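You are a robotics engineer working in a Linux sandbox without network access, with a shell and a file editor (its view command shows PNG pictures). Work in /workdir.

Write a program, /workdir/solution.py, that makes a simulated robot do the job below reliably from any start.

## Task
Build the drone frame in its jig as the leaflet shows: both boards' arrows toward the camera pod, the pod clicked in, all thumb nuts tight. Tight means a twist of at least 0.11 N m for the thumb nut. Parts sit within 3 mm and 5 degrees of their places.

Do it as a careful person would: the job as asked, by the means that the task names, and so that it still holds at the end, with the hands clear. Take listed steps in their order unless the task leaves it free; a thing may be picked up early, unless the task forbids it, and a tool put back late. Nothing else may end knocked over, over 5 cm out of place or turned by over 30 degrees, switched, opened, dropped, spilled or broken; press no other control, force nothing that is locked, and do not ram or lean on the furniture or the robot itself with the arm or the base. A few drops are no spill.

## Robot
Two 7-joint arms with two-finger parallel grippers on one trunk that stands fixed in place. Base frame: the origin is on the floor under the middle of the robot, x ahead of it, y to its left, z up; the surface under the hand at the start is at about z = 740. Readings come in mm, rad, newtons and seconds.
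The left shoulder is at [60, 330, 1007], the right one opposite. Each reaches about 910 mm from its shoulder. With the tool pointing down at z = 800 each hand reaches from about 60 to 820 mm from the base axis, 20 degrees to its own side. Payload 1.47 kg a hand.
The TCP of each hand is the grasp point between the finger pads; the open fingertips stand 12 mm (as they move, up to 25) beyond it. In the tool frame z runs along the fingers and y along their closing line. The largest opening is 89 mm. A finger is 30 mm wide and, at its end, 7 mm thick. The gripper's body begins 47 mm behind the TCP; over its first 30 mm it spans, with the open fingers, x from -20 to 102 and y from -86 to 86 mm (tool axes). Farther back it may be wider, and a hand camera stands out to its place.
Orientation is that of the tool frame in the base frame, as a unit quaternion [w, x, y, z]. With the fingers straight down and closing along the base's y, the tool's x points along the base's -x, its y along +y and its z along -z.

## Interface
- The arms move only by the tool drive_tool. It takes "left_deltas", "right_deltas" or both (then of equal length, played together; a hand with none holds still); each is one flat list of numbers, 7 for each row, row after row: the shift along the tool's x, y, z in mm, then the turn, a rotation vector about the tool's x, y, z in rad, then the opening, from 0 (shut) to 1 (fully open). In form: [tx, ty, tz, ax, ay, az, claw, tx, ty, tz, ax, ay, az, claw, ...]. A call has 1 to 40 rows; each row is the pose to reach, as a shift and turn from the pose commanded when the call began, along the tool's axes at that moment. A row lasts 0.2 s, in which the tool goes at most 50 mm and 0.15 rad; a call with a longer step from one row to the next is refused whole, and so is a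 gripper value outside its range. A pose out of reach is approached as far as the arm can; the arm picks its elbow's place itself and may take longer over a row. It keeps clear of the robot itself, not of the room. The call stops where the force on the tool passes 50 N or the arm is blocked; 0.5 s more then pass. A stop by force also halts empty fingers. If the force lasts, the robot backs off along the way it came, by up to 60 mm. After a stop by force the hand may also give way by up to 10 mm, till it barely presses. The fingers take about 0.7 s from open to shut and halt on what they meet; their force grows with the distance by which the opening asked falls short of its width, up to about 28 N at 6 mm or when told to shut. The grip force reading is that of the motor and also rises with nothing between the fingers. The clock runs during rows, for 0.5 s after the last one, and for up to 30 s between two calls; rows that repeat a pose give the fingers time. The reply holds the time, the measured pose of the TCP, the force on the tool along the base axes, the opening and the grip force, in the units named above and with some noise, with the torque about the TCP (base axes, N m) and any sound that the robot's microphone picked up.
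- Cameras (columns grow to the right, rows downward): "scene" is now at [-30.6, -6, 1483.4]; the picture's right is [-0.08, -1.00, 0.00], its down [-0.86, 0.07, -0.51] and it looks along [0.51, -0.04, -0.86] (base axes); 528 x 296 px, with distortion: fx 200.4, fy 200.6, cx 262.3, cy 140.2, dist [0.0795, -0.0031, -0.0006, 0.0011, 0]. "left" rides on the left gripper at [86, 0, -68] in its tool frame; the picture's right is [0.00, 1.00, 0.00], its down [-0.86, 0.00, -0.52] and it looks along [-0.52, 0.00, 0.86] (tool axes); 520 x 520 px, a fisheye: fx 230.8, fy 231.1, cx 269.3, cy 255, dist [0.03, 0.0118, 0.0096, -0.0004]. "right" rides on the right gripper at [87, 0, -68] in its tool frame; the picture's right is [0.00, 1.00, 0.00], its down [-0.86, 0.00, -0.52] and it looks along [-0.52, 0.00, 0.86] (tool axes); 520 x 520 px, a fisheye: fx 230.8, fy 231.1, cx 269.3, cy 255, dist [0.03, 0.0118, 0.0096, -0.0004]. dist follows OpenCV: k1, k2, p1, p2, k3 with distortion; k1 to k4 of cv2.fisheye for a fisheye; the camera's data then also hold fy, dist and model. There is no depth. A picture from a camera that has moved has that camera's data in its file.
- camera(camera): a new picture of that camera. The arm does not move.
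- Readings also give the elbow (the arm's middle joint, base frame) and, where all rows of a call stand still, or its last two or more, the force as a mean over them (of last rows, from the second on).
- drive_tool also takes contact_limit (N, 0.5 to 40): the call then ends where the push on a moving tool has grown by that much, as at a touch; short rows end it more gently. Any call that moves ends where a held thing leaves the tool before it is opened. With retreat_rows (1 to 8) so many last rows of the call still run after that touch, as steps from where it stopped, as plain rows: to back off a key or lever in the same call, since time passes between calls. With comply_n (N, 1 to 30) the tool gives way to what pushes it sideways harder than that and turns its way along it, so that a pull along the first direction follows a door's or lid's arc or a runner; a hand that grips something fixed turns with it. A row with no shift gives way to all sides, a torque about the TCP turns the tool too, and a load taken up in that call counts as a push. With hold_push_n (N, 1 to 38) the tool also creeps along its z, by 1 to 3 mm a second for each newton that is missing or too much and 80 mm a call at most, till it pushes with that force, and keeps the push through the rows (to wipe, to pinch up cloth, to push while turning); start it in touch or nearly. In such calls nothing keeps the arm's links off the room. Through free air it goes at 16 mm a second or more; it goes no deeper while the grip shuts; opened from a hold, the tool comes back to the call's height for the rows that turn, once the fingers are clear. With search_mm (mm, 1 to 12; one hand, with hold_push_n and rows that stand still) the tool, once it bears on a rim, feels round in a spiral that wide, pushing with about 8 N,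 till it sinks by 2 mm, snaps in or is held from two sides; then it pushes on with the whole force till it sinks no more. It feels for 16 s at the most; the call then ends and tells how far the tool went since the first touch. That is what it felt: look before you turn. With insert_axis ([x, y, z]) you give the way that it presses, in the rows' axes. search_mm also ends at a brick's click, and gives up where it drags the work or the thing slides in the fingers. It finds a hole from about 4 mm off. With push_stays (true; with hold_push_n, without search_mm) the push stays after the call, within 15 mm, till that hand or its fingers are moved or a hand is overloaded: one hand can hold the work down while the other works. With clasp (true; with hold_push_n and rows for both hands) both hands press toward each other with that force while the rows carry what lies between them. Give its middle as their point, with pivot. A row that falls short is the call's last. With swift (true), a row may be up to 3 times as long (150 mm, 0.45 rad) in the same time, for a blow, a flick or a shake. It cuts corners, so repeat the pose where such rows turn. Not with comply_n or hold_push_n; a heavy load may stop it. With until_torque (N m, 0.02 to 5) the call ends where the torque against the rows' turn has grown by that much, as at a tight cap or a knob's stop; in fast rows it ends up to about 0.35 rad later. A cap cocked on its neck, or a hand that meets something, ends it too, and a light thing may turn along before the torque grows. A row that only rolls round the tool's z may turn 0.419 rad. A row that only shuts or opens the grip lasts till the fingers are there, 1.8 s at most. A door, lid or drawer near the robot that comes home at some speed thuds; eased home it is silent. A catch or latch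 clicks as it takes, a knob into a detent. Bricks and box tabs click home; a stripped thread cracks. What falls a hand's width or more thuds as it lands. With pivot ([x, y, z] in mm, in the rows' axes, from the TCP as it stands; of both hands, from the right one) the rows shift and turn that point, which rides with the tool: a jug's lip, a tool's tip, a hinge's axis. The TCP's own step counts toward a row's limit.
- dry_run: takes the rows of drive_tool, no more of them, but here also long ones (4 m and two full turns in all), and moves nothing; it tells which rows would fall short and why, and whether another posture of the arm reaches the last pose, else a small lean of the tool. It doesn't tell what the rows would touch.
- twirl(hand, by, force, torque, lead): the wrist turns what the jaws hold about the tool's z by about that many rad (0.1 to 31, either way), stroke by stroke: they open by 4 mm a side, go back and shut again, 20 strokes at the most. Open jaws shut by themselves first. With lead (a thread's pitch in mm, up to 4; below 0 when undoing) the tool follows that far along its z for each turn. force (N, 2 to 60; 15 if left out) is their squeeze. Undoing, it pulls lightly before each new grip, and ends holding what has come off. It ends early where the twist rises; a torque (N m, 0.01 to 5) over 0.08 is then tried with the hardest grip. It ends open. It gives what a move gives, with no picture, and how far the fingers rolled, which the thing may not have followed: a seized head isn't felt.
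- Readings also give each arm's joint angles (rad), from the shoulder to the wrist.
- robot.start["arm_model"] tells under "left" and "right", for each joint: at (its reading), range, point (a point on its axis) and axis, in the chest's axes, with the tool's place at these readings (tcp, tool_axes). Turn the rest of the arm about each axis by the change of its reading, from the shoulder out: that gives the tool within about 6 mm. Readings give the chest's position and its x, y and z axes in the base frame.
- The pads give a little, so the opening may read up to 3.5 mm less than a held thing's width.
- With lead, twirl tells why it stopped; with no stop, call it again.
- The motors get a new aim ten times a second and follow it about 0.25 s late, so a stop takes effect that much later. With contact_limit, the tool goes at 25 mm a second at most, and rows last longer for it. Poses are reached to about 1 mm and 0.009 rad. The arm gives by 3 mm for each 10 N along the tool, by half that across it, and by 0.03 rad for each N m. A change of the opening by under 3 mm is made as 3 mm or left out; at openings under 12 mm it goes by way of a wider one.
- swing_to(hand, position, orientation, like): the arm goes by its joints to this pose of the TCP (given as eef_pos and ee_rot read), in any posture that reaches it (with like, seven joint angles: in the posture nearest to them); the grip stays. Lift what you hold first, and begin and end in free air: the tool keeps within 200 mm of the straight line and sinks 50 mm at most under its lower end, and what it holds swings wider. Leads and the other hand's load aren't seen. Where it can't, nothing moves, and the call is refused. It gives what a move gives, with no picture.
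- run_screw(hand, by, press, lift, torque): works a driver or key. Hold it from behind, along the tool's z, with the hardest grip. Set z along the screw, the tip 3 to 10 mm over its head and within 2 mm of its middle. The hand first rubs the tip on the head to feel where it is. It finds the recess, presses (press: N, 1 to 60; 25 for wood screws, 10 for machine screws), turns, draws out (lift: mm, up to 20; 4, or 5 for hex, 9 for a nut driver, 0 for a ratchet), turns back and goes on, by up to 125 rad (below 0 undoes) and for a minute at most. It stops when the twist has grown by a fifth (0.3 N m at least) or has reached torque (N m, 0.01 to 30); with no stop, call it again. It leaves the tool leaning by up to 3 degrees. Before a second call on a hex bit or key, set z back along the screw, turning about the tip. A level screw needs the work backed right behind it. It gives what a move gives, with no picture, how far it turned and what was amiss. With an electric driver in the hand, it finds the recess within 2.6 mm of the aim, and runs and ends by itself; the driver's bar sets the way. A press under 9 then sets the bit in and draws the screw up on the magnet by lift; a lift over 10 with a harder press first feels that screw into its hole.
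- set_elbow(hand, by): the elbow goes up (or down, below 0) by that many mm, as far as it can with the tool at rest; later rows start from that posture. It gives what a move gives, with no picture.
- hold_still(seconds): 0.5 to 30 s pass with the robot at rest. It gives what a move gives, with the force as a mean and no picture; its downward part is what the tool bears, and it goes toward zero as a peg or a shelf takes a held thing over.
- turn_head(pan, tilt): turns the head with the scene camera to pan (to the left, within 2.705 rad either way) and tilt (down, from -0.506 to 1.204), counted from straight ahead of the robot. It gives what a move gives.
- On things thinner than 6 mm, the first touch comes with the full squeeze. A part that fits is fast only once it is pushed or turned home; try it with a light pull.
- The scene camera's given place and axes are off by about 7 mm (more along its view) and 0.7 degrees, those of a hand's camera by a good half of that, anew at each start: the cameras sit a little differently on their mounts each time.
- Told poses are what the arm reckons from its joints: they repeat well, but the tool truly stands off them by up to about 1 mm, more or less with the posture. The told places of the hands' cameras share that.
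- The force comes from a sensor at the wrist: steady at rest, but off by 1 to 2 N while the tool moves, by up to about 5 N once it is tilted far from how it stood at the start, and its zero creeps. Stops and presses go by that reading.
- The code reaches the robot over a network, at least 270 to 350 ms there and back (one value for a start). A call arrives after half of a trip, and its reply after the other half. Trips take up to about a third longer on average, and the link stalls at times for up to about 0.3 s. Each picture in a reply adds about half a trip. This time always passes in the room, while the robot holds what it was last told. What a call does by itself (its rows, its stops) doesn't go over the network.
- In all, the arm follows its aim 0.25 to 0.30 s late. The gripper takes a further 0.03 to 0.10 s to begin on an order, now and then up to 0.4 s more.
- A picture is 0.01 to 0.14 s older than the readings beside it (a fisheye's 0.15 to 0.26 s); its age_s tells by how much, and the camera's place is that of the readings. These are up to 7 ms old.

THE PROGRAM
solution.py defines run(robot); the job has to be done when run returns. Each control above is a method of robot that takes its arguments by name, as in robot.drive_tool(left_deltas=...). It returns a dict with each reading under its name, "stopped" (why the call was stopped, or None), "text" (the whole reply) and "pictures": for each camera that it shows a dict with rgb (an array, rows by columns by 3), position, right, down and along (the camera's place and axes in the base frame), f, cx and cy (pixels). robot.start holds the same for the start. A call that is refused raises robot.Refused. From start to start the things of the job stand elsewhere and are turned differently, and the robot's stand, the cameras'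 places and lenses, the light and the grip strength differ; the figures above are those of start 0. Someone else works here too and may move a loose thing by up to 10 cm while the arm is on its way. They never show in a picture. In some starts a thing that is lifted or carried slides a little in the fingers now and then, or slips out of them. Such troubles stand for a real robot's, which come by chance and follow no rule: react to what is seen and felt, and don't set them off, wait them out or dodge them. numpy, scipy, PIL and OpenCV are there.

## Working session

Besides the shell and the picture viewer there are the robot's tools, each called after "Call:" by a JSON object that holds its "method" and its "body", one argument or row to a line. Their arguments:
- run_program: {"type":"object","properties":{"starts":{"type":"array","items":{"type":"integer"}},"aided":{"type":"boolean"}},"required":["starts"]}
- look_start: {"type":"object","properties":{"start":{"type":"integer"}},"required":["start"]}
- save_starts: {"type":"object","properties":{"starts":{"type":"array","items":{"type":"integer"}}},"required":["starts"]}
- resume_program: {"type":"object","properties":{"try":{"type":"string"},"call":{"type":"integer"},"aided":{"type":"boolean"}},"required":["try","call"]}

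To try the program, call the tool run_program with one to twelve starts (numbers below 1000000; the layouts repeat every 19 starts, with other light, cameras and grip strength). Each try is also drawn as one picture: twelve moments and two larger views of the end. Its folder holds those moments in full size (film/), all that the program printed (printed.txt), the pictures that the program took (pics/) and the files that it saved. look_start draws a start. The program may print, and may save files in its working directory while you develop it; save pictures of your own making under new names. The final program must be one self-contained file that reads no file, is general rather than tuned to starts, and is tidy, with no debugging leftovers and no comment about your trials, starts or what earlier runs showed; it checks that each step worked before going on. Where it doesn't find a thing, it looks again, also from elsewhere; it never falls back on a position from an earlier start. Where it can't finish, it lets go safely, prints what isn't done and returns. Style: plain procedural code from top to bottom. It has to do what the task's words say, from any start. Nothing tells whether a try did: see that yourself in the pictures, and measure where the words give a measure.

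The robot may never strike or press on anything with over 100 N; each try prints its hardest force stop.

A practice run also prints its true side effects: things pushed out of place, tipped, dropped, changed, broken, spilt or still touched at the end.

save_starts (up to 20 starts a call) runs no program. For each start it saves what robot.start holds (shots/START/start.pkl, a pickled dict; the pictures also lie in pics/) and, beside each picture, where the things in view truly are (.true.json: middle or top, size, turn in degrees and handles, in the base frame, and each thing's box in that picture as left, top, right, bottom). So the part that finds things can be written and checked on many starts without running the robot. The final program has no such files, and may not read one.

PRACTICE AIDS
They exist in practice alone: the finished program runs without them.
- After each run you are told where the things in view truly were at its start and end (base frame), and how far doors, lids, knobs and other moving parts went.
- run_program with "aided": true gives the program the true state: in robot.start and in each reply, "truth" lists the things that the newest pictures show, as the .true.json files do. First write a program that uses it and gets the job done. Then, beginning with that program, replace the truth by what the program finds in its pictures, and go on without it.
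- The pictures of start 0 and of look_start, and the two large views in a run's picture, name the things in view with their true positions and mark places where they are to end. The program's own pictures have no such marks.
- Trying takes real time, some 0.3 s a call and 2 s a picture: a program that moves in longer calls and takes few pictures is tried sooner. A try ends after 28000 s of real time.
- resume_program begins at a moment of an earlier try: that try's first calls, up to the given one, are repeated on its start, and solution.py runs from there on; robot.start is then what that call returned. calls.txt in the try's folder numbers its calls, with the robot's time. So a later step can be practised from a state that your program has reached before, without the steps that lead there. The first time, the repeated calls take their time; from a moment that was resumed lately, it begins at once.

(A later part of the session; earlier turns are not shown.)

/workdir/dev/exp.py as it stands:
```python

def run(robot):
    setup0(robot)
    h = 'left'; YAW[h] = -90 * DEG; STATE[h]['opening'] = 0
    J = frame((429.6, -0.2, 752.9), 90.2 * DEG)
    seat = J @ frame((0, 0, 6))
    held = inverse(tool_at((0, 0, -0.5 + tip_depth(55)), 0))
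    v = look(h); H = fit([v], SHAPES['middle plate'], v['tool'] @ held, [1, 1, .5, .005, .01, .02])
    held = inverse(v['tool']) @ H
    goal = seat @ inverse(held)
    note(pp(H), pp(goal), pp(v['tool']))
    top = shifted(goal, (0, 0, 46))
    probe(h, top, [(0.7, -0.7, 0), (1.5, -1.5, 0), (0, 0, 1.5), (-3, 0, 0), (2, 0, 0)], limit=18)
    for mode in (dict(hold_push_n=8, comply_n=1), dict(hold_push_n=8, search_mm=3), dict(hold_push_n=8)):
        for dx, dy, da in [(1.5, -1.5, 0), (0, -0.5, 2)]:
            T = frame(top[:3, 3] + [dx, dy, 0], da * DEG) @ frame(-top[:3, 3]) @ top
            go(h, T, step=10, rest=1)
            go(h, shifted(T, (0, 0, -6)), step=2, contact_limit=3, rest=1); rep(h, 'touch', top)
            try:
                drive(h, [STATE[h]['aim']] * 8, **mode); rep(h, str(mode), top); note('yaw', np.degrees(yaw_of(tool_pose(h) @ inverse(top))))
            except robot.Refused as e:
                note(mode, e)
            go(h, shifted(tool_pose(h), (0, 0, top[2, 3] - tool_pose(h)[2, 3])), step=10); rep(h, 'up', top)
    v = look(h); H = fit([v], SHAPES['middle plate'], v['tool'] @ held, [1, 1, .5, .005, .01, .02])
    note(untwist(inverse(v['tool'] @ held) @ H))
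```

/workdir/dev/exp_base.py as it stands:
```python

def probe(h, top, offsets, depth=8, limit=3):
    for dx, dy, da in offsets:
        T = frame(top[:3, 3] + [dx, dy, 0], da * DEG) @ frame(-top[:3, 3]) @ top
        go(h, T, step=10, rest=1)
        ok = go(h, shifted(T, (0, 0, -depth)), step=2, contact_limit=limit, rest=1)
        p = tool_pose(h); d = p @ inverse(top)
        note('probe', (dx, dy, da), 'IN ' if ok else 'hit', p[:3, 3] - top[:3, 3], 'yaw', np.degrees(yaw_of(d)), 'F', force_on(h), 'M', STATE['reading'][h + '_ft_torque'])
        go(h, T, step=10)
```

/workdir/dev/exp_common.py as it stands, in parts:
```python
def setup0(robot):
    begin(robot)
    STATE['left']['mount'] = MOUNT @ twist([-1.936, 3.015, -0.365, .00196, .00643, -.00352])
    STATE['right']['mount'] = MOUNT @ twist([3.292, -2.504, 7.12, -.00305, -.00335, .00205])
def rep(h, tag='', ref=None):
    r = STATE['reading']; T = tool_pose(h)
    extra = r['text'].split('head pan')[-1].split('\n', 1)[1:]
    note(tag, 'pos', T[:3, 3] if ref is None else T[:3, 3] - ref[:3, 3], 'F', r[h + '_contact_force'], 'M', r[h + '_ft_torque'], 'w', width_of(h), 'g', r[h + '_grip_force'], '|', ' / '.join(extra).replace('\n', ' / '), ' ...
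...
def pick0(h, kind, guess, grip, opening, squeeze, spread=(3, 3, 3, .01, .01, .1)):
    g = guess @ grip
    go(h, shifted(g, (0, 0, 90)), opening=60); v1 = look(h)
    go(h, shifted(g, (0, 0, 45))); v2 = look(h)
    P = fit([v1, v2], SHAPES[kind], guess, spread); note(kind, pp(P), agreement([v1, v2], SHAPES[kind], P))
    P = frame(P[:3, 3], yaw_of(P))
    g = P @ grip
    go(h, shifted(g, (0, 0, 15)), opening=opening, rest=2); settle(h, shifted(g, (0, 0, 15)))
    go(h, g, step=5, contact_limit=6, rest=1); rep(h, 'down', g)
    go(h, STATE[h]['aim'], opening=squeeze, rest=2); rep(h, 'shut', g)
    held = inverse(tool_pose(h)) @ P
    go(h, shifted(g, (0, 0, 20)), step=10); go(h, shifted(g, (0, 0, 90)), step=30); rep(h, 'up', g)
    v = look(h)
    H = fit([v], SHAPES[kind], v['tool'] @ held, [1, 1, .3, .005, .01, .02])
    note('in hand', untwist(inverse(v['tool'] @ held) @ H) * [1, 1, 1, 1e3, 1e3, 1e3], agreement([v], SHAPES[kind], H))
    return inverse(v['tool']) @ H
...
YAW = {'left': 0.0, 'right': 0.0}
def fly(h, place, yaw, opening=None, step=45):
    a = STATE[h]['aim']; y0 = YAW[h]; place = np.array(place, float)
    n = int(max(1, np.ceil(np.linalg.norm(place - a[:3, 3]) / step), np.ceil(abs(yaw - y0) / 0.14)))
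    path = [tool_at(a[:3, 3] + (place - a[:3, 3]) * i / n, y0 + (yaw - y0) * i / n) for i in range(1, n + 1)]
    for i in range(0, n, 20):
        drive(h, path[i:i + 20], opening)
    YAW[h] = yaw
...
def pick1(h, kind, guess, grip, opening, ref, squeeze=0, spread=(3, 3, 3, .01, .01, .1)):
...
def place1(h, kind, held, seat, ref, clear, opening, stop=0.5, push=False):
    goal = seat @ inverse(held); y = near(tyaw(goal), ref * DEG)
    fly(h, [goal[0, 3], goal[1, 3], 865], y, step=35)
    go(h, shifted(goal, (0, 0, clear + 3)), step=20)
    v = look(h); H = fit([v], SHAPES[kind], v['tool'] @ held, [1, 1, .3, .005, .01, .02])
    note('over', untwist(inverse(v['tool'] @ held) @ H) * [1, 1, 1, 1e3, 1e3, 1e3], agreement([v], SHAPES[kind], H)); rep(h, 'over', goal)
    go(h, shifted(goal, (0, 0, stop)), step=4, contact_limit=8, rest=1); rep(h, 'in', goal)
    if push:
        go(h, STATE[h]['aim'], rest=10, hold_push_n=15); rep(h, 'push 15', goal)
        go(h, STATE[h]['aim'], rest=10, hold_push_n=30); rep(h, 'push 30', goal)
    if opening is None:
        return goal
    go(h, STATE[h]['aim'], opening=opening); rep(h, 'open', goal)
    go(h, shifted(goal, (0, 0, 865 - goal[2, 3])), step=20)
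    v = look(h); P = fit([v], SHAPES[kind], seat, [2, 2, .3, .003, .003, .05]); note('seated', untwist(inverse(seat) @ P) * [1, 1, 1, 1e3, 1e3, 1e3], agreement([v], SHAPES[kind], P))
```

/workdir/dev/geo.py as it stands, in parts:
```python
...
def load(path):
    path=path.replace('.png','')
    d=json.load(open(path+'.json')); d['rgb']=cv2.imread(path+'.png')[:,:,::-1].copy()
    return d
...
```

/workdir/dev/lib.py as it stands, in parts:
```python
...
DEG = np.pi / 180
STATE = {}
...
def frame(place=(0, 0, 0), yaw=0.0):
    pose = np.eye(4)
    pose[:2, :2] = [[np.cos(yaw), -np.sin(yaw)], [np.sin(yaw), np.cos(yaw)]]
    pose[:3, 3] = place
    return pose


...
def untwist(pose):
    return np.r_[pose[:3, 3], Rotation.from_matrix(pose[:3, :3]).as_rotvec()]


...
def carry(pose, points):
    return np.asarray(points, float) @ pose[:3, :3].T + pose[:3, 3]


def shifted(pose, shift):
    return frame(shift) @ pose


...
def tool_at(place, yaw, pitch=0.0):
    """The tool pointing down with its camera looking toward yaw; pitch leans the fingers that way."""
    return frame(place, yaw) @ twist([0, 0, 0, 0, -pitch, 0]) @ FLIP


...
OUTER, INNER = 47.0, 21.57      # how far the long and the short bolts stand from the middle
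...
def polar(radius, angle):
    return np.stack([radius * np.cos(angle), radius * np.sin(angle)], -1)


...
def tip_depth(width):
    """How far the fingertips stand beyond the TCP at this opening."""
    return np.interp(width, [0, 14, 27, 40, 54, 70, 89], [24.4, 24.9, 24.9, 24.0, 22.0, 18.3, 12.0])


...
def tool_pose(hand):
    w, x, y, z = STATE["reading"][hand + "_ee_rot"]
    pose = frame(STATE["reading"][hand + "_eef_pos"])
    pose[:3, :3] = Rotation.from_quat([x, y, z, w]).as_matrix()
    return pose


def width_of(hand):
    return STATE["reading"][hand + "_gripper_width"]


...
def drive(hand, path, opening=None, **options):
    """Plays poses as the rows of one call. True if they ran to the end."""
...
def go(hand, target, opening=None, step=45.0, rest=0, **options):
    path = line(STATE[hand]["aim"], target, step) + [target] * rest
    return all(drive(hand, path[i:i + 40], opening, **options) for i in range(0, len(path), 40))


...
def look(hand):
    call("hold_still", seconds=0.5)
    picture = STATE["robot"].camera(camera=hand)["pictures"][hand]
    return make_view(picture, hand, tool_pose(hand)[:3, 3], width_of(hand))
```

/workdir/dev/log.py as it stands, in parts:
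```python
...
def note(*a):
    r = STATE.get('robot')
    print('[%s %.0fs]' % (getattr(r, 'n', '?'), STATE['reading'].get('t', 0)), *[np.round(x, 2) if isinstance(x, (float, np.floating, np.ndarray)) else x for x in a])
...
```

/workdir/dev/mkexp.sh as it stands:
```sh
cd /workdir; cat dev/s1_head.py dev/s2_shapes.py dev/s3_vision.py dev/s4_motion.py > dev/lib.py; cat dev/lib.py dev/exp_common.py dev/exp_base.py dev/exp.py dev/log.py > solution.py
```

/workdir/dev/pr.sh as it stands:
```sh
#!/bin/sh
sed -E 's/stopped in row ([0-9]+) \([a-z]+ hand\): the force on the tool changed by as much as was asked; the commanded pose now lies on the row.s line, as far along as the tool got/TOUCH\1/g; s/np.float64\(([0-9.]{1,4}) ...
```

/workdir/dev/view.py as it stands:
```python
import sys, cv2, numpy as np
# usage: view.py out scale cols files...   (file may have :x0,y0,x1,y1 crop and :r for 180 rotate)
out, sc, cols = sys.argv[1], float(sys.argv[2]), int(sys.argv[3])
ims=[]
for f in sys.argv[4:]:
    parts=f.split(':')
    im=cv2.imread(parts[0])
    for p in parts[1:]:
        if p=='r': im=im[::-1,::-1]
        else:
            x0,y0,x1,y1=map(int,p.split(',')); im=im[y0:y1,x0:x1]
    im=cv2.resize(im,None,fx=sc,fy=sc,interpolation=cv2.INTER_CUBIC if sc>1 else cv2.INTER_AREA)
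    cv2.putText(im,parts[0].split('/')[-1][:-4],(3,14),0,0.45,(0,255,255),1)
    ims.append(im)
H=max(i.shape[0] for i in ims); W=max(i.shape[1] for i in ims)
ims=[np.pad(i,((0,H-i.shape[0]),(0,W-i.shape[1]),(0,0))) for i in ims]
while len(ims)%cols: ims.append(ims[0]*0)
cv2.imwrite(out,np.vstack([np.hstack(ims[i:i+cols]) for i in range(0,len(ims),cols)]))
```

Call:
{"method": "resume_program", "body": {
  "try": "007_start0",
  "call": 101
}}

```text
start 0: the program ran to its end; ended at 234 s after 43 calls; force stops 0; side effects: kf middle is still touched; picture: runs/010_start0/film.png
truly, at the start (base frame, mm): motor arm middle [459.0, 372.0, 772.0], turned 0.0 degrees; motor arm middle [459.0, 314.0, 772.0], turned 0.0 degrees; motor arm middle [586.0, 238.0, 759.0], turned -73.0 degrees; motor arm middle [459.0, 198.0, 772.0], turned 0.0 degrees; middle plate middle [318.0, 215.0, 755.0], turned -90.0 degrees; top plate middle [318.0, 332.0, 756.0], turned -90.0 degrees; speed controller middle [318.0, -210.0, 757.0], turned -90.0 degrees; flight controller middle [318.0, -292.0, 757.0], turned -90.0 degrees; spacer middle [554.0, -316.0, 754.0], turned -164.0 degrees; spacer middle [508.0, -143.0, 754.0], turned -92.0 degrees; spacer middle [587.0, -167.0, 754.0], turned -20.0 degrees; spacer middle [607.0, -214.0, 754.0], turned -113.0 degrees; thumb nut middle [255.0, -242.0, 745.0], turned -139.0 degrees; thumb nut middle [405.0, -145.0, 745.0], turned -20.0 degrees; thumb nut middle [420.0, -277.0, 751.0], turned 47.0 degrees; thumb nut middle [406.0, -342.0, 751.0], turned -34.0 degrees
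truly, at the end (base frame, mm): motor arm middle [373.0, -58.0, 772.0], turned -135.0 degrees; motor arm middle [489.0, 59.0, 772.0], turned 45.0 degrees; motor arm middle [372.0, 59.0, 772.0], turned 136.0 degrees; motor arm middle [489.0, -58.0, 772.0], turned -46.0 degrees; middle plate middle [429.0, 1.0, 803.0], turned -88.0 degrees; top plate middle [318.0, 332.0, 756.0], turned -90.0 degrees; speed controller middle [318.0, -210.0, 757.0], turned -90.0 degrees; flight controller middle [318.0, -292.0, 757.0], turned -90.0 degrees; spacer middle [554.0, -316.0, 754.0], turned -164.0 degrees; spacer middle [508.0, -143.0, 754.0], turned -92.0 degrees; spacer middle [587.0, -167.0, 754.0], turned -20.0 degrees; thumb nut middle [255.0, -242.0, 745.0], turned -139.0 degrees; thumb nut middle [405.0, -145.0, 745.0], turned -20.0 degrees; thumb nut middle [420.0, -277.0, 751.0], turned 47.0 degrees; thumb nut middle [406.0, -342.0, 751.0], turned -34.0 degrees; camera pod middle [386.0, -219.0, 766.0], turned 113.0 degrees
0, 0.8] M [-0.05, 0.0, -0.13] w 56.1 g 27.3 |  | []
[24 190s] yaw 1.76
[25 192s] up pos [-0.14  1.35 -0.41] F [-0.1, -0.2, -0.4] M [0.03, -0.01, -0.01] w 56.1 g 27.1 |  | []
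[27 194s] touch pos [ 2.36 -2.25 -2.21] F [0.1, -0.1, 0.2] M [0.0, -0.01, 0.0] w 56.1 g 27.2 | stopped in row 4 (left hand): the force on the tool changed by as much as was asked; the commanded pose now lies on the row's line, as far along as the tool got | []
[28 205s] {'hold_push_n': 8, 'search_mm': 3} pos [  1.66   1.35 -45.71] F [-0.1, 0.0, 0.1] M [0.01, 0.01, 0.01] w 56.1 g 27.5 | stopped in row 8 (left hand): it sank and bears again, or is held from two sides; the commanded pose is now the measured one | []
[28 205s] yaw 0.3
[29 207s] up pos [ 1.86  1.95 -0.41] F [0.3, 0.0, -0.4] M [-0.02, 0.05, 0.0] w 56.1 g 27.7 |  | []
[31 210s] touch pos [ 0.16 -1.05 -2.31] F [0.3, -0.2, 0.1] M [0.04, 0.05, 0.0] w 56.1 g 27.0 | stopped in row 3 (left hand): the force on the tool changed by as much as was asked; the commanded pose now lies on the row's line, as far along as the tool got | []
[32 218s] {'hold_push_n': 8, 'search_mm': 3} pos [  1.66   0.85 -45.81] F [-0.2, 0.1, 0.2] M [0.0, -0.01, 0.01] w 56.1 g 26.9 | stopped in row 8 (left hand): it sank and bears again, or is held from two sides; the commanded pose is now the measured one | []
[32 218s] yaw 0.14
[33 220s] up pos [ 1.96  1.45 -0.21] F [0.0, -0.3, -0.5] M [0.03, -0.01, 0.01] w 56.1 g 27.0 |  | []
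[35 222s] touch pos [ 1.36 -1.65 -2.11] F [0.1, -0.4, 0.0] M [0.04, 0.07, 0.0] w 56.1 g 27.1 | stopped in row 3 (left hand): the force on the tool changed by as much as was asked; the commanded pose now lies on the row's line, as far along as the tool got | []
[36 225s] {'hold_push_n': 8} pos [ 2.76 -2.45 -2.31] F [-2.2, 1.5, 9.3] M [-0.12, 0.1, -0.02] w 56.1 g 27.1 |  | []
[36 225s] yaw 0.14
[37 226s] up pos [ 2.66 -2.45 -2.31] F [0.3, -0.7, 3.2] M [-0.08, 0.06, 0.03] w 56.1 g 27.3 |  | []
[39 229s] touch pos [-0.64  0.35 -2.31] F [0.2, 0.3, 0.5] M [0.06, 0.05, -0.02] w 56.1 g 27.2 | stopped in row 3 (left hand): the force on the tool changed by as much as was asked; the commanded pose now lies on the row's line, as far along as the tool got | []
[40 231s] {'hold_push_n': 8} pos [-0.04  0.65 -2.81] F [-1.3, 2.6, 8.1] M [0.05, 0.05, -0.12] w 56.1 g 26.9 |  | []
[40 231s] yaw 1.76
[41 232s] up pos [-0.24  0.85 -2.81] F [1.3, 0.6, 2.3] M [0.01, 0.01, -0.01] w 56.1 g 27.4 |  | []
[43 234s] [ 0.08  0.    0.08  0.   -0.   -0.  ]
real 195 s
```

```bash
cd /workdir; sh dev/pr.sh runs/010_start0 | head -24; python3 - <<'E'
import pickle
L=pickle.load(open('runs/010_start0/log.pkl','rb'))
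for e in L:
    if e.get('n',0) in (28,32,20): print(e['reply']['text'])
E
```

```text
[2 156s] (429.8 -0.7 807.4 | 90.2 t0.3) (429.8 -0.5 780.6 | -89.5 t0.2) (430.1 -1.0 829.1 | -89.5 t0.1)
[4 160s] probe (0.7, -0.7, 0) IN  [ 0.86 -0.35 -8.81] yaw -0.02 F [ 0.3  0.  -0.2] M [-0.01, 0.03, 0.01]
[7 165s] probe (1.5, -1.5, 0) IN  [ 1.66 -1.35 -8.41] yaw -0.02 F [ 0.1  0.1 -0.1] M [-0.01, 0.01, 0.0]
[10 169s] probe (0, 0, 1.5) IN  [-0.24  0.25 -8.61] yaw 1.76 F [ 0.8  0.  -0.7] M [0.01, -0.01, -0.02]
[13 173s] probe (-3, 0, 0) IN  [-1.94 -1.05 -2.11] yaw -0.02 F [-2.   2.5 11.3] M [-0.17, 0.13, -0.03]
[16 177s] probe (2, 0, 0) IN  [ 3.06 -1.25 -2.21] yaw -0.02 F [-2.   0.9 10.9] M [-0.03, 0.15, -0.02]
[19 181s] touch pos [ 1.56 -1.75 -2.01] F [-0.2, 0.4, 0.7] M [-0.01, 0.0, -0.02] w 56.1 g 27.4 | TOUCH4 | []
[20 184s] {'hold_push_n': 8, 'comply_n': 1} pos [ 2.46 -2.55 -2.21] F [-0.2, 0.4, 8.6] M [0.1, -0.03, -0.01] w 56.1 g 27.0 |  | []
[20 184s] yaw -0.02
[21 185s] up pos [ 2.36 -2.55 -2.21] F [1.4, -0.5, 4.3] M [0.0, -0.04, 0.01] w 56.1 g 27.1 |  | []
[23 188s] touch pos [-0.84  0.95 -3.91] F [1.5, 0.0, -0.9] M [-0.01, -0.02, -0.1] w 56.1 g 27.1 | TOUCH3 | []
[24 190s] {'hold_push_n': 8, 'comply_n': 1} pos [ -0.04   1.35 -20.81] F [1.1, 0.0, 0.8] M [-0.05, 0.0, -0.13] w 56.1 g 27.3 |  | []
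[24 190s] yaw 1.76
[25 192s] up pos [-0.14  1.35 -0.41] F [-0.1, -0.2, -0.4] M [0.03, -0.01, -0.01] w 56.1 g 27.1 |  | []
[27 194s] touch pos [ 2.36 -2.25 -2.21] F [0.1, -0.1, 0.2] M [0.0, -0.01, 0.0] w 56.1 g 27.2 | TOUCH4 | []
[28 205s] {'hold_push_n': 8, 'search_mm': 3} pos [  1.66   1.35 -45.71] F [-0.1, 0.0, 0.1] M [0.01, 0.01, 0.01] w 56.1 g 27.5 | stopped in row 8 (left hand): it sank and bears again, or is held from two sides; the commanded pose is now the measured one | []
[28 205s] yaw 0.3
[29 207s] up pos [ 1.86  1.95 -0.41] F [0.3, 0.0, -0.4] M [-0.02, 0.05, 0.0] w 56.1 g 27.7 |  | []
[31 210s] touch pos [ 0.16 -1.05 -2.31] F [0.3, -0.2, 0.1] M [0.04, 0.05, 0.0] w 56.1 g 27.0 | TOUCH3 | []
[32 218s] {'hold_push_n': 8, 'search_mm': 3} pos [  1.66   0.85 -45.81] F [-0.2, 0.1, 0.2] M [0.0, -0.01, 0.01] w 56.1 g 26.9 | stopped in row 8 (left hand): it sank and bears again, or is held from two sides; the commanded pose is now the measured one | []
[32 218s] yaw 0.14
[33 220s] up pos [ 1.96  1.45 -0.21] F [0.0, -0.3, -0.5] M [0.03, -0.01, 0.01] w 56.1 g 27.0 |  | []
[35 222s] touch pos [ 1.36 -1.65 -2.11] F [0.1, -0.4, 0.0] M [0.04, 0.07, 0.0] w 56.1 g 27.1 | TOUCH3 | []
[36 225s] {'hold_push_n': 8} pos [ 2.76 -2.45 -2.31] F [-2.2, 1.5, 9.3] M [-0.12, 0.1, -0.02] w 56.1 g 27.1 |  | []
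t: 183.8
left_eef_pos: [432.3, -3.1, 824.4]
left_ee_rot: [0.001, 0.71, -0.704, 0.0]
left_contact_force: [-0.2, 0.4, 8.6]
left_mean force: [-0.45, 0.8, 7.37]
left_ft_torque: [0.1, -0.03, -0.01]
left_gripper_width: 56.1
left_grip_force: 27.0
left_joint angles: [-1.663, -0.412, 2.356, 2.091, 0.408, 0.796, -1.121]
left_elbow: [110.9, 183.0, 1261.2]
right_eef_pos: [399.8, -419.8, 950.0]
right_ee_rot: [0.001, 0.0, 1.0, 0.0]
right_contact_force: [-0.1, -0.2, 0.1]
right_mean force: [-0.11, -0.08, 0.08]
right_ft_torque: [0.04, -0.01, 0.01]
right_gripper_width: 88.7
right_grip_force: 0.1
right_joint angles: [1.058, -0.934, -1.052, 2.405, -0.789, 1.395, -2.716]
right_elbow: [-8.1, -543.9, 1201.9]
left joints allow a turn about the tool's z of: [2.094, -4.538]
chest position: [0.0, -0.0, 1006.9]
chest axes: [[1.0, 0.0, 0.0001], [0.0, 1.0, 0.0], [-0.0001, 0.0, 1.0]]
head pan, tilt: [-0.084, 1.033]
t: 205.1
left_eef_pos: [431.5, 0.8, 780.9]
left_ee_rot: [0.0, 0.712, -0.702, 0.001]
left_contact_force: [-0.1, 0.0, 0.1]
left_mean force: [-0.56, -0.35, 5.33]
left_ft_torque: [0.01, 0.01, 0.01]
left_gripper_width: 56.1
left_grip_force: 27.5
left_joint angles: [-1.677, -0.517, 2.382, 2.114, 0.548, 0.712, -1.215]
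left_elbow: [115.1, 157.0, 1242.9]
right_eef_pos: [399.9, -419.9, 950.0]
right_ee_rot: [0.001, 0.0, 1.0, 0.0]
right_contact_force: [0.0, 0.0, 0.2]
right_mean force: [-0.06, -0.02, 0.13]
right_ft_torque: [0.01, 0.01, 0.01]
right_gripper_width: 88.7
right_grip_force: 0.1
right_joint angles: [1.058, -0.934, -1.052, 2.405, -0.787, 1.395, -2.716]
right_elbow: [-8.1, -543.9, 1201.9]
left joints allow a turn about the tool's z of: [2.094, -4.712]
the left tool went since the first touch: [-1.2, 4.2, -43.5]
chest position: [0.1, -0.0, 1006.9]
chest axes: [[1.0, 0.0, 0.0], [0.0, 1.0, 0.0], [0.0, 0.0, 1.0]]
head pan, tilt: [-0.084, 1.033]
stopped in row 8 (left hand): it sank and bears again, or is held from two sides; the commanded pose is now the measured one
t: 218.0
left_eef_pos: [431.5, 0.3, 780.8]
left_ee_rot: [0.002, 0.711, -0.703, 0.002]
left_contact_force: [-0.2, 0.1, 0.2]
left_mean force: [-0.4, -0.33, 4.54]
left_ft_torque: [0.0, -0.01, 0.01]
left_gripper_width: 56.1
left_grip_force: 26.9
left_joint angles: [-1.651, -0.531, 2.354, 2.112, 0.579, 0.721, -1.239]
left_elbow: [111.9, 154.1, 1241.1]
right_eef_pos: [400.0, -419.9, 949.9]
right_ee_rot: [0.001, 0.0, 1.0, 0.0]
right_contact_force: [-0.1, 0.1, 0.1]
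right_mean force: [-0.12, 0.0, 0.04]
right_ft_torque: [-0.01, -0.01, 0.01]
right_gripper_width: 88.7
right_grip_force: 0.1
right_joint angles: [1.058, -0.932, -1.052, 2.405, -0.787, 1.395, -2.716]
right_elbow: [-8.1, -543.9, 1201.9]
left joints allow a turn about the tool's z of: [2.094, -4.712]
the left tool went since the first touch: [1.1, 2.0, -43.4]
chest position: [0.1, -0.0, 1006.9]
chest axes: [[1.0, 0.0, 0.0], [0.0, 1.0, 0.0], [0.0, 0.0, 1.0]]
head pan, tilt: [-0.084, 1.033]
stopped in row 8 (left hand): it sank and bears again, or is held from two sides; the commanded pose is now the measured one
```

```bash
cd /workdir; python3 - <<'E'
s=open('dev/exp_base.py').read()
s=s.replace('''    v = look(h)
    sp = np.array''','''    rep(h, 'up', g)
    if width_of(h) < 3: raise SystemError('lost')
    v = look(h)
    sp = np.array''')
s=s.replace('''    go(h, shifted(goal, (0, 0, stop)), step=4, contact_limit=8, rest=1); rep(h, 'in', goal)
''','''    if width_of(h) < 3: raise SystemError('lost')
    go(h, shifted(goal, (0, 0, stop)), step=4, contact_limit=12, rest=1); rep(h, 'in', goal)
    if tool_pose(h)[2, 3] - goal[2, 3] > 2.5 and not push and opening is not None:
        drive(h, [STATE[h]['aim']] * 4, hold_push_n=8, search_mm=3); rep(h, 'search', goal)
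''')
open('dev/exp_base.py','w').write(s)
open('dev/exp.py','w').write('''
def run(robot):
    setup0(robot)
    h = 'right'
    J = frame((430.5, -0.3, 753.2), 89.9 * DEG)
    held = pick1(h, 'speed controller', frame((318, -210, 753), 90 * DEG), tool_at((0, 0, 0 + tip_depth(41)), np.pi), 54, -90)
    place1(h, 'speed controller', held, J @ frame((0, 0, 9)), -90, 23, 50)
    held = pick1(h, 'flight controller', frame((318, -292, 753), 90 * DEG), tool_at((0, 0, 0.5 + tip_depth(38)), np.pi), 52, -90)
    place1(h, 'flight controller', held, J @ frame((0, 0, 17)), -90, 15, 48)
    held = pick1(h, 'camera pod', frame((386, -219, 745.5), -67 * DEG), tool_at((0, 0, 10 + tip_depth(35)), 0), 50, -67, spread=(3, 3, .3, .001, .001, .1))
    place1(h, 'camera pod', held, J @ frame((78, 0, 0)), -270, 12, 46, stop=-1, push=True)
    for p, a in [((508, -143), 45), ((554, -316), 135), ((587, -167), 225), ((607, -214), 315)]:
        held = pick1(h, 'spacer', frame((*p, 740), 0), tool_at((0, 0, 10 + tip_depth(11)), 0), 26, 0, spread=(3, 3, 1, 0, 0, 0))
        place1(h, 'spacer', held, frame(carry(J, (*polar(OUTER, a * DEG), 9)), (-90 if a < 0 else 0) * DEG), 0, 42, 20)
    fly(h, (400, -400, 950), 0)
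    h = 'left'; YAW[h] = 90 * DEG
    J = frame((429.6, -0.2, 752.9), 90.2 * DEG)
    held = pick1(h, 'top plate', frame((318, 351, 753), 90 * DEG), tool_at((0, 0, -2 + tip_depth(55)), 0), 66, 90)
    place1(h, 'top plate', held, J @ frame((0, 0, 37)), 90, 14, 64)
    fly(h, (400, 400, 950), 90 * DEG)
    h = 'right'
    J = frame((430.5, -0.3, 753.2), 89.9 * DEG)
    held = pick1(h, 'thumb nut', frame((420, -277, 745.5), -90 * DEG), tool_at((0, 0, 2 + tip_depth(16)), 0), 28, -90, spread=(3, 3, 1, 0, 0, 0))
    goal = place1(h, 'thumb nut', held, frame(carry(J, (*polar(OUTER, 225 * DEG), 40)), -90 * DEG), -90, 12, None)
    note(untwist(held))
''')
E
sh dev/mkexp.sh
```

```text
(no output)
```

Call:
{"method": "resume_program", "body": {
  "try": "007_start0",
  "call": 108
}}

```text
start 0: the program ran to its end; ended at 452 s after 191 calls; force stops 0; side effects: kf nut3 is still touched; picture: runs/011_start0/film.png
truly, at the start (base frame, mm): motor arm middle [459.0, 372.0, 772.0], turned 0.0 degrees; motor arm middle [459.0, 314.0, 772.0], turned 0.0 degrees; motor arm middle [586.0, 238.0, 759.0], turned -73.0 degrees; motor arm middle [459.0, 198.0, 772.0], turned 0.0 degrees; middle plate middle [318.0, 215.0, 755.0], turned -90.0 degrees; top plate middle [318.0, 332.0, 756.0], turned -90.0 degrees; speed controller middle [318.0, -210.0, 757.0], turned -90.0 degrees; flight controller middle [318.0, -292.0, 757.0], turned -90.0 degrees; spacer middle [554.0, -316.0, 754.0], turned -164.0 degrees; spacer middle [508.0, -143.0, 754.0], turned -92.0 degrees; spacer middle [587.0, -167.0, 754.0], turned -20.0 degrees; spacer middle [607.0, -214.0, 754.0], turned -113.0 degrees; thumb nut middle [255.0, -242.0, 745.0], turned -139.0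 degrees; thumb nut middle [405.0, -145.0, 745.0], turned -20.0 degrees; thumb nut middle [420.0, -277.0, 751.0], turned 47.0 degrees; thumb nut middle [406.0, -342.0, 751.0], turned -34.0 degrees
truly, at the end (base frame, mm): motor arm middle [372.0, -58.0, 772.0], turned -135.0 degrees; motor arm middle [489.0, 59.0, 772.0], turned 45.0 degrees; motor arm middle [372.0, 59.0, 772.0], turned 135.0 degrees; motor arm middle [488.0, -58.0, 772.0], turned -45.0 degrees; middle plate middle [430.0, 1.0, 761.0], turned -90.0 degrees; top plate middle [430.0, -19.0, 793.0], turned -89.0 degrees; speed controller middle [437.0, -32.0, 768.0], turned -95.0 degrees; flight controller middle [434.0, -70.0, 763.0], turned 89.0 degrees; spacer middle [397.0, -33.0, 776.0], turned -160.0 degrees; spacer middle [397.0, 33.0, 776.0], turned -92.0 degrees; spacer middle [463.0, -33.0, 776.0], turned -24.0 degrees; spacer middle [463.0, 33.0, 776.0], turned -113.0 degrees; thumb nut middle [255.0, -242.0, 745.0], turned -139.0 degrees; thumb nut middle [405.0, -145.0, 745.0], turned -20.0 degrees; thumb nut middle [463.0, -33.0, 802.0], turned 47.0 degrees; thumb nut middle [406.0, -342.0, 751.0], turned -34.0 degrees
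01 -0.4 ] (np.float64(0.4074074074074074), 54)
[136 368s] spacer (607.5 -213.9 740.3 | 0.0 t0.0) (np.float64(0.9809523809523809), 105)
[138 372s] down pos [ 0.09  0.28 -0.01] F [0.0, -0.3, 0.5] M [0.06, 0.01, 0.02] w 25.7 g 0.0 |  | []
[139 374s] shut pos [0.09 0.28 0.09] F [0.2, -0.3, 0.3] M [0.06, 0.03, 0.01] w 10.5 g 27.8 |  | []
[142 377s] in hand [-0.12  0.38  0.    0.    0.    0.  ] (np.float64(1.0), 29)
[146 383s] over [-0.1   0.01  0.01  0.11  0.8   0.02] (np.float64(1.0), 29)
[146 383s] over pos [-0.9  -0.08 45.12] F [0.1, -0.3, 0.2] M [0.05, 0.02, 0.01] w 10.5 g 27.7 |  | []
[147 387s] in pos [-0.3  -0.08  0.72] F [0.0, -0.2, 0.2] M [0.05, 0.0, 0.01] w 10.5 g 27.9 |  | []
[148 388s] open pos [-0.3  -0.18  0.62] F [0.0, -0.3, 0.3] M [0.06, 0.0, 0.01] w 19.5 g 0.0 |  | []
[151 391s] seated [-0.4  -0.26  0.01 -0.11 -0.04 -1.72] (np.float64(0.6792452830188679), 53)
[158 401s] top plate (317.8 350.7 753.8 | 90.2 t0.6) (np.float64(0.8896797153024911), 562)
[160 404s] down pos [-0.4   0.46  0.26] F [0.0, 0.1, -0.1] M [-0.03, -0.01, 0.0] w 66.3 g 0.1 |  | []
[161 406s] shut pos [-0.3   0.36  0.56] F [0.0, -0.2, 0.2] M [0.01, 0.0, 0.0] w 56.1 g 27.5 |  | []
[164 410s] in hand [  0.48   0.59   0.2   -0.61   6.87 -11.38] (np.float64(0.824390243902439), 205)
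[168 417s] over [ 0.07  0.07 -0.01 -0.7  -0.45 -0.6 ] (np.float64(0.7425742574257426), 202)
[168 417s] over pos [-0.22 -0.05 15.67] F [-0.2, 0.1, -0.3] M [-0.04, -0.03, -0.01] w 56.1 g 26.8 |  | []
[169 420s] in pos [ 0.28 -0.15  0.77] F [-0.1, 0.1, 1.7] M [-0.09, -0.08, 0.0] w 56.1 g 27.0 |  | []
[170 421s] open pos [-0.02 -0.15 -0.13] F [0.0, 0.2, -0.1] M [-0.05, -0.01, -0.01] w 64.5 g 0.1 |  | []
[173 424s] seated [-0.02  0.02 -0.08 -1.13  0.6  -1.14] (np.float64(0.6903914590747331), 281)
[180 436s] thumb nut (420.0 -278.0 745.7 | -90.0 t0.0) (np.float64(0.9907407407407407), 108)
[182 439s] down pos [-0.12 -0.29  0.05] F [0.0, -0.1, 0.0] M [0.04, 0.01, 0.02] w 28.5 g 0.2 |  | []
[183 441s] shut pos [-0.12 -0.29  0.15] F [0.0, -0.3, 0.3] M [0.07, 0.01, 0.02] w 15.5 g 27.8 |  | []
[186 444s] in hand [0.29 0.05 0.04 0.   0.   0.  ] (np.float64(0.8484848484848485), 33)
[190 450s] over [-0.   -0.03  0.03  0.08 -0.01  0.13] (np.float64(1.0), 34)
[190 450s] over pos [-0.51 -0.   15.2 ] F [-0.1, -0.3, 0.2] M [0.07, -0.01, 0.02] w 15.5 g 27.7 |  | []
[191 452s] in pos [-0.11  0.1   3.6 ] F [-2.1, -1.8, 6.2] M [-0.01, 0.13, 0.03] w 15.5 g 28.5 |  | []
[191 452s] [-0.03  0.05 27.01  0.    3.14  0.01]
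real 512 s
```

```bash
cd /workdir; sh dev/pr.sh runs/011_start0 | head -56; ls runs/011_start0/pics | grep png | tr '\n' ' '
```

```text
[6 173s] speed controller (318.4 -210.4 753.4 | 90.0 t0.0) (0.97, 410)
[8 177s] down pos [-0.26 -0.23  0.2 ] F [-0.3, -0.3, 0.0] M [0.07, -0.05, 0.01] w 53.9 g 0.0 |  | []
[9 179s] shut pos [-0.36 -0.23  0.2 ] F [0.0, -0.2, 0.1] M [0.05, 0.0, 0.01] w 41.2 g 27.2 |  | []
[12 182s] in hand [ 0.01 -0.11  0.   -0.06  1.99  4.65] (0.15, 196)
[16 188s] over [ 0.44 -0.48 -0.12 -0.06 -1.9  -5.59] (0.16, 196)
[16 188s] over pos [ 0.77 -3.51 26.25] F [-0.4, -5.0, 3.3] M [-0.04, -0.06, 0.02] w 41.2 g 28.1 |  | []
[17 190s] in pos [ 1.37 -3.51 22.45] F [0.1, 0.2, 0.8] M [0.03, 0.0, 0.0] w 36.3 g 27.4 | TOUCH4 | []
[18 191s] open pos [ 1.47 -3.61 21.75] F [-0.1, -0.1, 0.3] M [0.04, -0.01, 0.01] w 49.6 g 0.1 |  | []
[21 194s] seated [ 1.37  1.47  0.   -0.03  0.1   8.34] (0.27, 205)
[27 202s] flight controller (318.5 -292.1 754.6 | 89.9 t0.2) (0.90, 358)
[29 206s] down pos [-0.35  0.17 -0.62] F [0.0, 0.1, 0.0] M [-0.01, 0.0, 0.01] w 51.5 g 0.0 |  | []
[30 208s] shut pos [-0.15  0.27 -0.32] F [0.0, 0.0, 0.1] M [0.02, 0.01, 0.01] w 37.5 g 27.4 |  | []
[33 211s] in hand [ 0.5  -0.17 -0.06  0.08  0.24 25.05] (0.84, 149)
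[37 218s] over [-0.08 -0.   -0.01 -0.45 -1.58  0.31] (0.88, 150)
[37 218s] over pos [ 0.93 -1.47 18.62] F [-0.3, -0.5, 1.8] M [-0.04, -0.03, 0.01] w 37.5 g 27.4 |  | []
[38 220s] in pos [ 1.13 -1.07 18.72] F [0.3, 0.5, 0.2] M [-0.05, 0.01, 0.01] w 37.5 g 27.4 | TOUCH3 | []
[39 222s] open pos [-0.37  0.33 17.62] F [-0.1, -0.2, -0.2] M [0.03, -0.02, 0.01] w 47.7 g 0.0 |  | []
[42 225s] seated [  0.69   1.69  -0.01  -0.05  -0.07 -27.96] (0.18, 179)
[48 232s] camera pod (387.3 -219.8 745.8 | -67.9 t0.0) (0.61, 274)
[50 237s] down pos [-0.44  0.74  0.17] F [-0.1, 0.1, 0.0] M [0.01, -0.01, 0.01] w 49.6 g 0.0 |  | []
[51 239s] shut pos [-0.44  0.74  0.37] F [-0.2, -0.1, 0.2] M [0.03, -0.03, 0.01] w 32.9 g 27.5 |  | []
[54 242s] in hand [ 0.32  1.22  0.34 -0.54  3.91 -5.21] (0.77, 93)
[59 253s] over [-0.27  0.27  0.16  0.23  0.58 -3.59] (0.68, 99)
[59 253s] over pos [-1.41  0.5  14.42] F [-0.2, -0.1, -0.1] M [0.04, -0.03, 0.01] w 32.9 g 28.0 |  | []
[60 255s] in pos [-0.51 -0.    1.62] F [-0.4, -0.8, -2.3] M [0.15, -0.01, 0.0] w 32.9 g 27.2 | heard: snap / TOUCH5 | ['heard: snap']
[61 258s] push 15 pos [-0.01 -0.    0.72] F [-7.3, -8.9, 13.9] M [0.0, 0.1, -0.01] w 32.9 g 27.9 |  | []
[62 261s] push 30 pos [ 0.09  0.5  -0.58] F [-12.5, -12.5, 28.0] M [-0.22, 0.3, 0.03] w 32.9 g 27.8 |  | []
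[63 263s] open pos [-0.11  0.5  -0.18] F [0.0, 0.0, 0.2] M [0.02, 0.01, 0.01] w 45.6 g 0.0 |  | []
[66 266s] seated [-0.54  1.13  0.08 -0.3   0.14 18.3 ] (0.48, 137)
[73 280s] spacer (508.3 -142.7 740.3 | 0.0 t0.0) (0.89, 110)
[75 284s] down pos [-0.42  0.37 -5.68] F [0.1, 0.8, 0.7] M [0.06, -0.02, 0.01] w 25.7 g 0.0 | TOUCH3 | []
[76 285s] shut pos [-0.42  0.37 -5.78] F [0.0, -0.3, 0.6] M [0.07, 0.0, 0.01] w 11.2 g 27.8 |  | []
[79 288s] in hand [0.67 0.45 0.12 0.   0.   0.  ] (1.0, 29)
[83 294s] over [-0.11  0.07  0.04 -0.14  2.35  0.12] (0.96, 29)
[83 294s] over pos [-0.23 -0.21 45.11] F [0.0, -0.3, 0.2] M [0.06, 0.01, 0.01] w 11.2 g 27.7 |  | []
[84 298s] in pos [-0.23 -0.71  0.91] F [0.3, 0.1, 0.2] M [0.06, 0.02, 0.01] w 11.2 g 27.8 |  | []
[85 299s] open pos [-0.23 -0.71  1.01] F [-0.1, -0.1, 0.4] M [0.03, 0.0, 0.01] w 20.1 g 0.1 |  | []
[88 302s] seated [-0.16 -0.84  0.02  0.07  0.05  1.65] (0.64, 54)
[94 310s] spacer (554.4 -316.2 740.1 | 0.0 t0.0) (0.94, 104)
[96 313s] down pos [-0.13  0.01 -0.51] F [0.3, -0.1, 0.3] M [0.03, 0.05, 0.01] w 26.0 g 0.1 |  | []
[97 314s] shut pos [-0.13  0.11 -0.31] F [0.1, 0.3, 0.5] M [-0.03, 0.03, 0.01] w 10.8 g 27.7 |  | []
[100 318s] in hand [0.13 0.15 0.05 0.   0.   0.  ] (1.0, 29)
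[104 324s] over [-0.11  0.07  0.05 -0.15  2.06 -0.08] (0.96, 29)
[104 324s] over pos [-0.85 -0.29 45.07] F [0.1, -0.4, 0.4] M [0.08, 0.03, 0.01] w 10.8 g 28.1 |  | []
[105 328s] in pos [-0.15 -0.59  0.37] F [0.0, -0.5, 0.1] M [0.0, 0.0, 0.0] w 10.8 g 27.8 |  | []
[106 329s] open pos [-0.05 -0.49  0.57] F [-0.5, -0.4, 0.6] M [0.02, -0.01, 0.01] w 19.5 g 0.1 |  | []
[109 332s] seated [ 0.52  1.43  0.01 -0.05 -0.01 -0.2 ] (0.49, 53)
[115 339s] spacer (587.0 -167.1 740.2 | 0.0 t0.0) (0.97, 104)
[117 343s] down pos [-0.64 -0.13 -0.35] F [0.2, -0.1, 0.3] M [0.03, 0.04, 0.02] w 26.4 g 0.0 |  | []
[118 344s] shut pos [-0.54 -0.13 -0.15] F [0.2, -0.3, 0.5] M [0.07, 0.03, 0.01] w 10.5 g 27.9 |  | []
[121 348s] in hand [ 0.43 -0.05  0.09  0.    0.    0.  ] (1.0, 28)
[125 353s] over [-0.05  0.03  0.    0.14  0.78 -0.01] (1.0, 28)
[125 353s] over pos [-0.1  -0.33 44.75] F [0.0, -0.1, 0.2] M [0.03, 0.01, 0.01] w 10.5 g 27.6 |  | []
[126 357s] in pos [ 0.3  -0.33 10.35] F [-0.7, -0.9, 2.1] M [0.03, 0.05, 0.02] w 10.5 g 27.8 | TOUCH12 | []
[127 358s] open pos [ 0.4  -0.33 11.05] F [1.7, -1.2, 2.5] M [0.01, 0.03, 0.01] w 19.5 g 0.1 |  | []
[130 361s] seated [-0.02  1.33  0.01 -0.13  0.01 -0.4 ] (0.40, 54)
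138_right.png 142_right.png 149_right.png 153_right.png 159_right.png 162_right.png 165_right.png 172_right.png 177_right.png 182_right.png 186_right.png 189_right.png 196_right.png 201_right.png 209_right.png 214_right.png 217_right.png 224_right.png 228_right.png 233_right.png 237_right.png 240_right.png 246_right.png 251_right.png 256_right.png 259_right.png 263_right.png 269_right.png 273_right.png 279_right.png 282_right.png 285_right.png 292_right.png 296_right.png 301_right.png 306_left.png 309_left.png 315_left.png 319_left.png 325_left.png 329_right.png 332_right.png 339_right.png 343_right.png 
```

View /workdir/runs/011_start0/film.png

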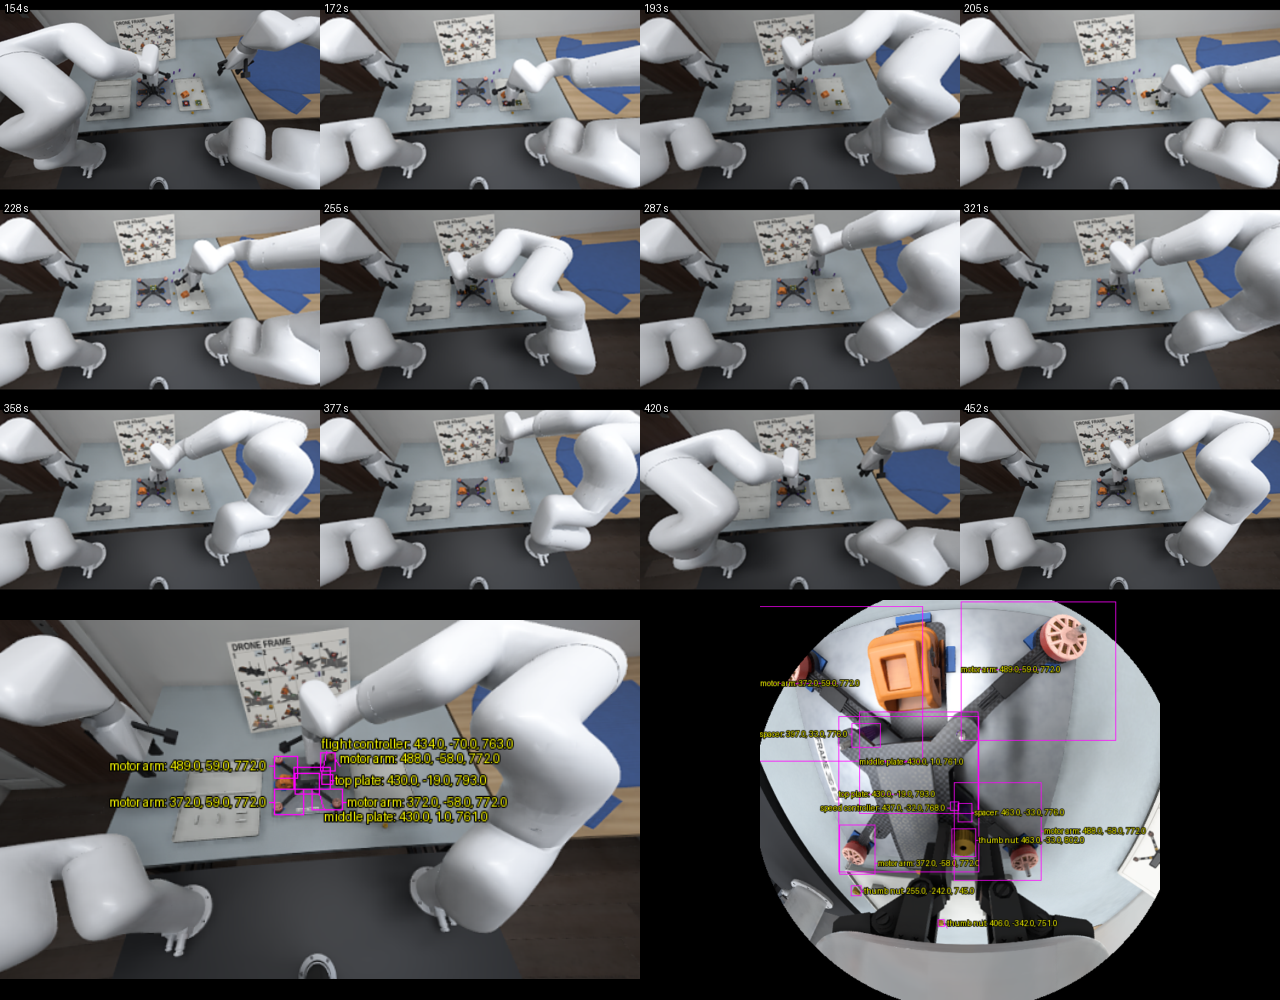

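```bash
cd /workdir; P=runs/011_start0/pics; python3 dev/view.py tmp/a.png 1.2 4 $P/142_right.png:100,100,420,420 $P/149_right.png:100,100,420,420 $P/153_right.png:100,100,420,420 $P/159_right.png:100,100,420,420 $P/165_right.png:100,100,420,420 $P/172_right.png:100,100,420,420 $P/177_right.png:100,100,420,420 $P/182_right.png:100,100,420,420 $P/189_right.png:100,100,420,420 $P/196_right.png:100,100,420,420 $P/201_right.png:100,100,420,420 $P/209_right.png:100,100,420,420
```

```text
(no output)
```

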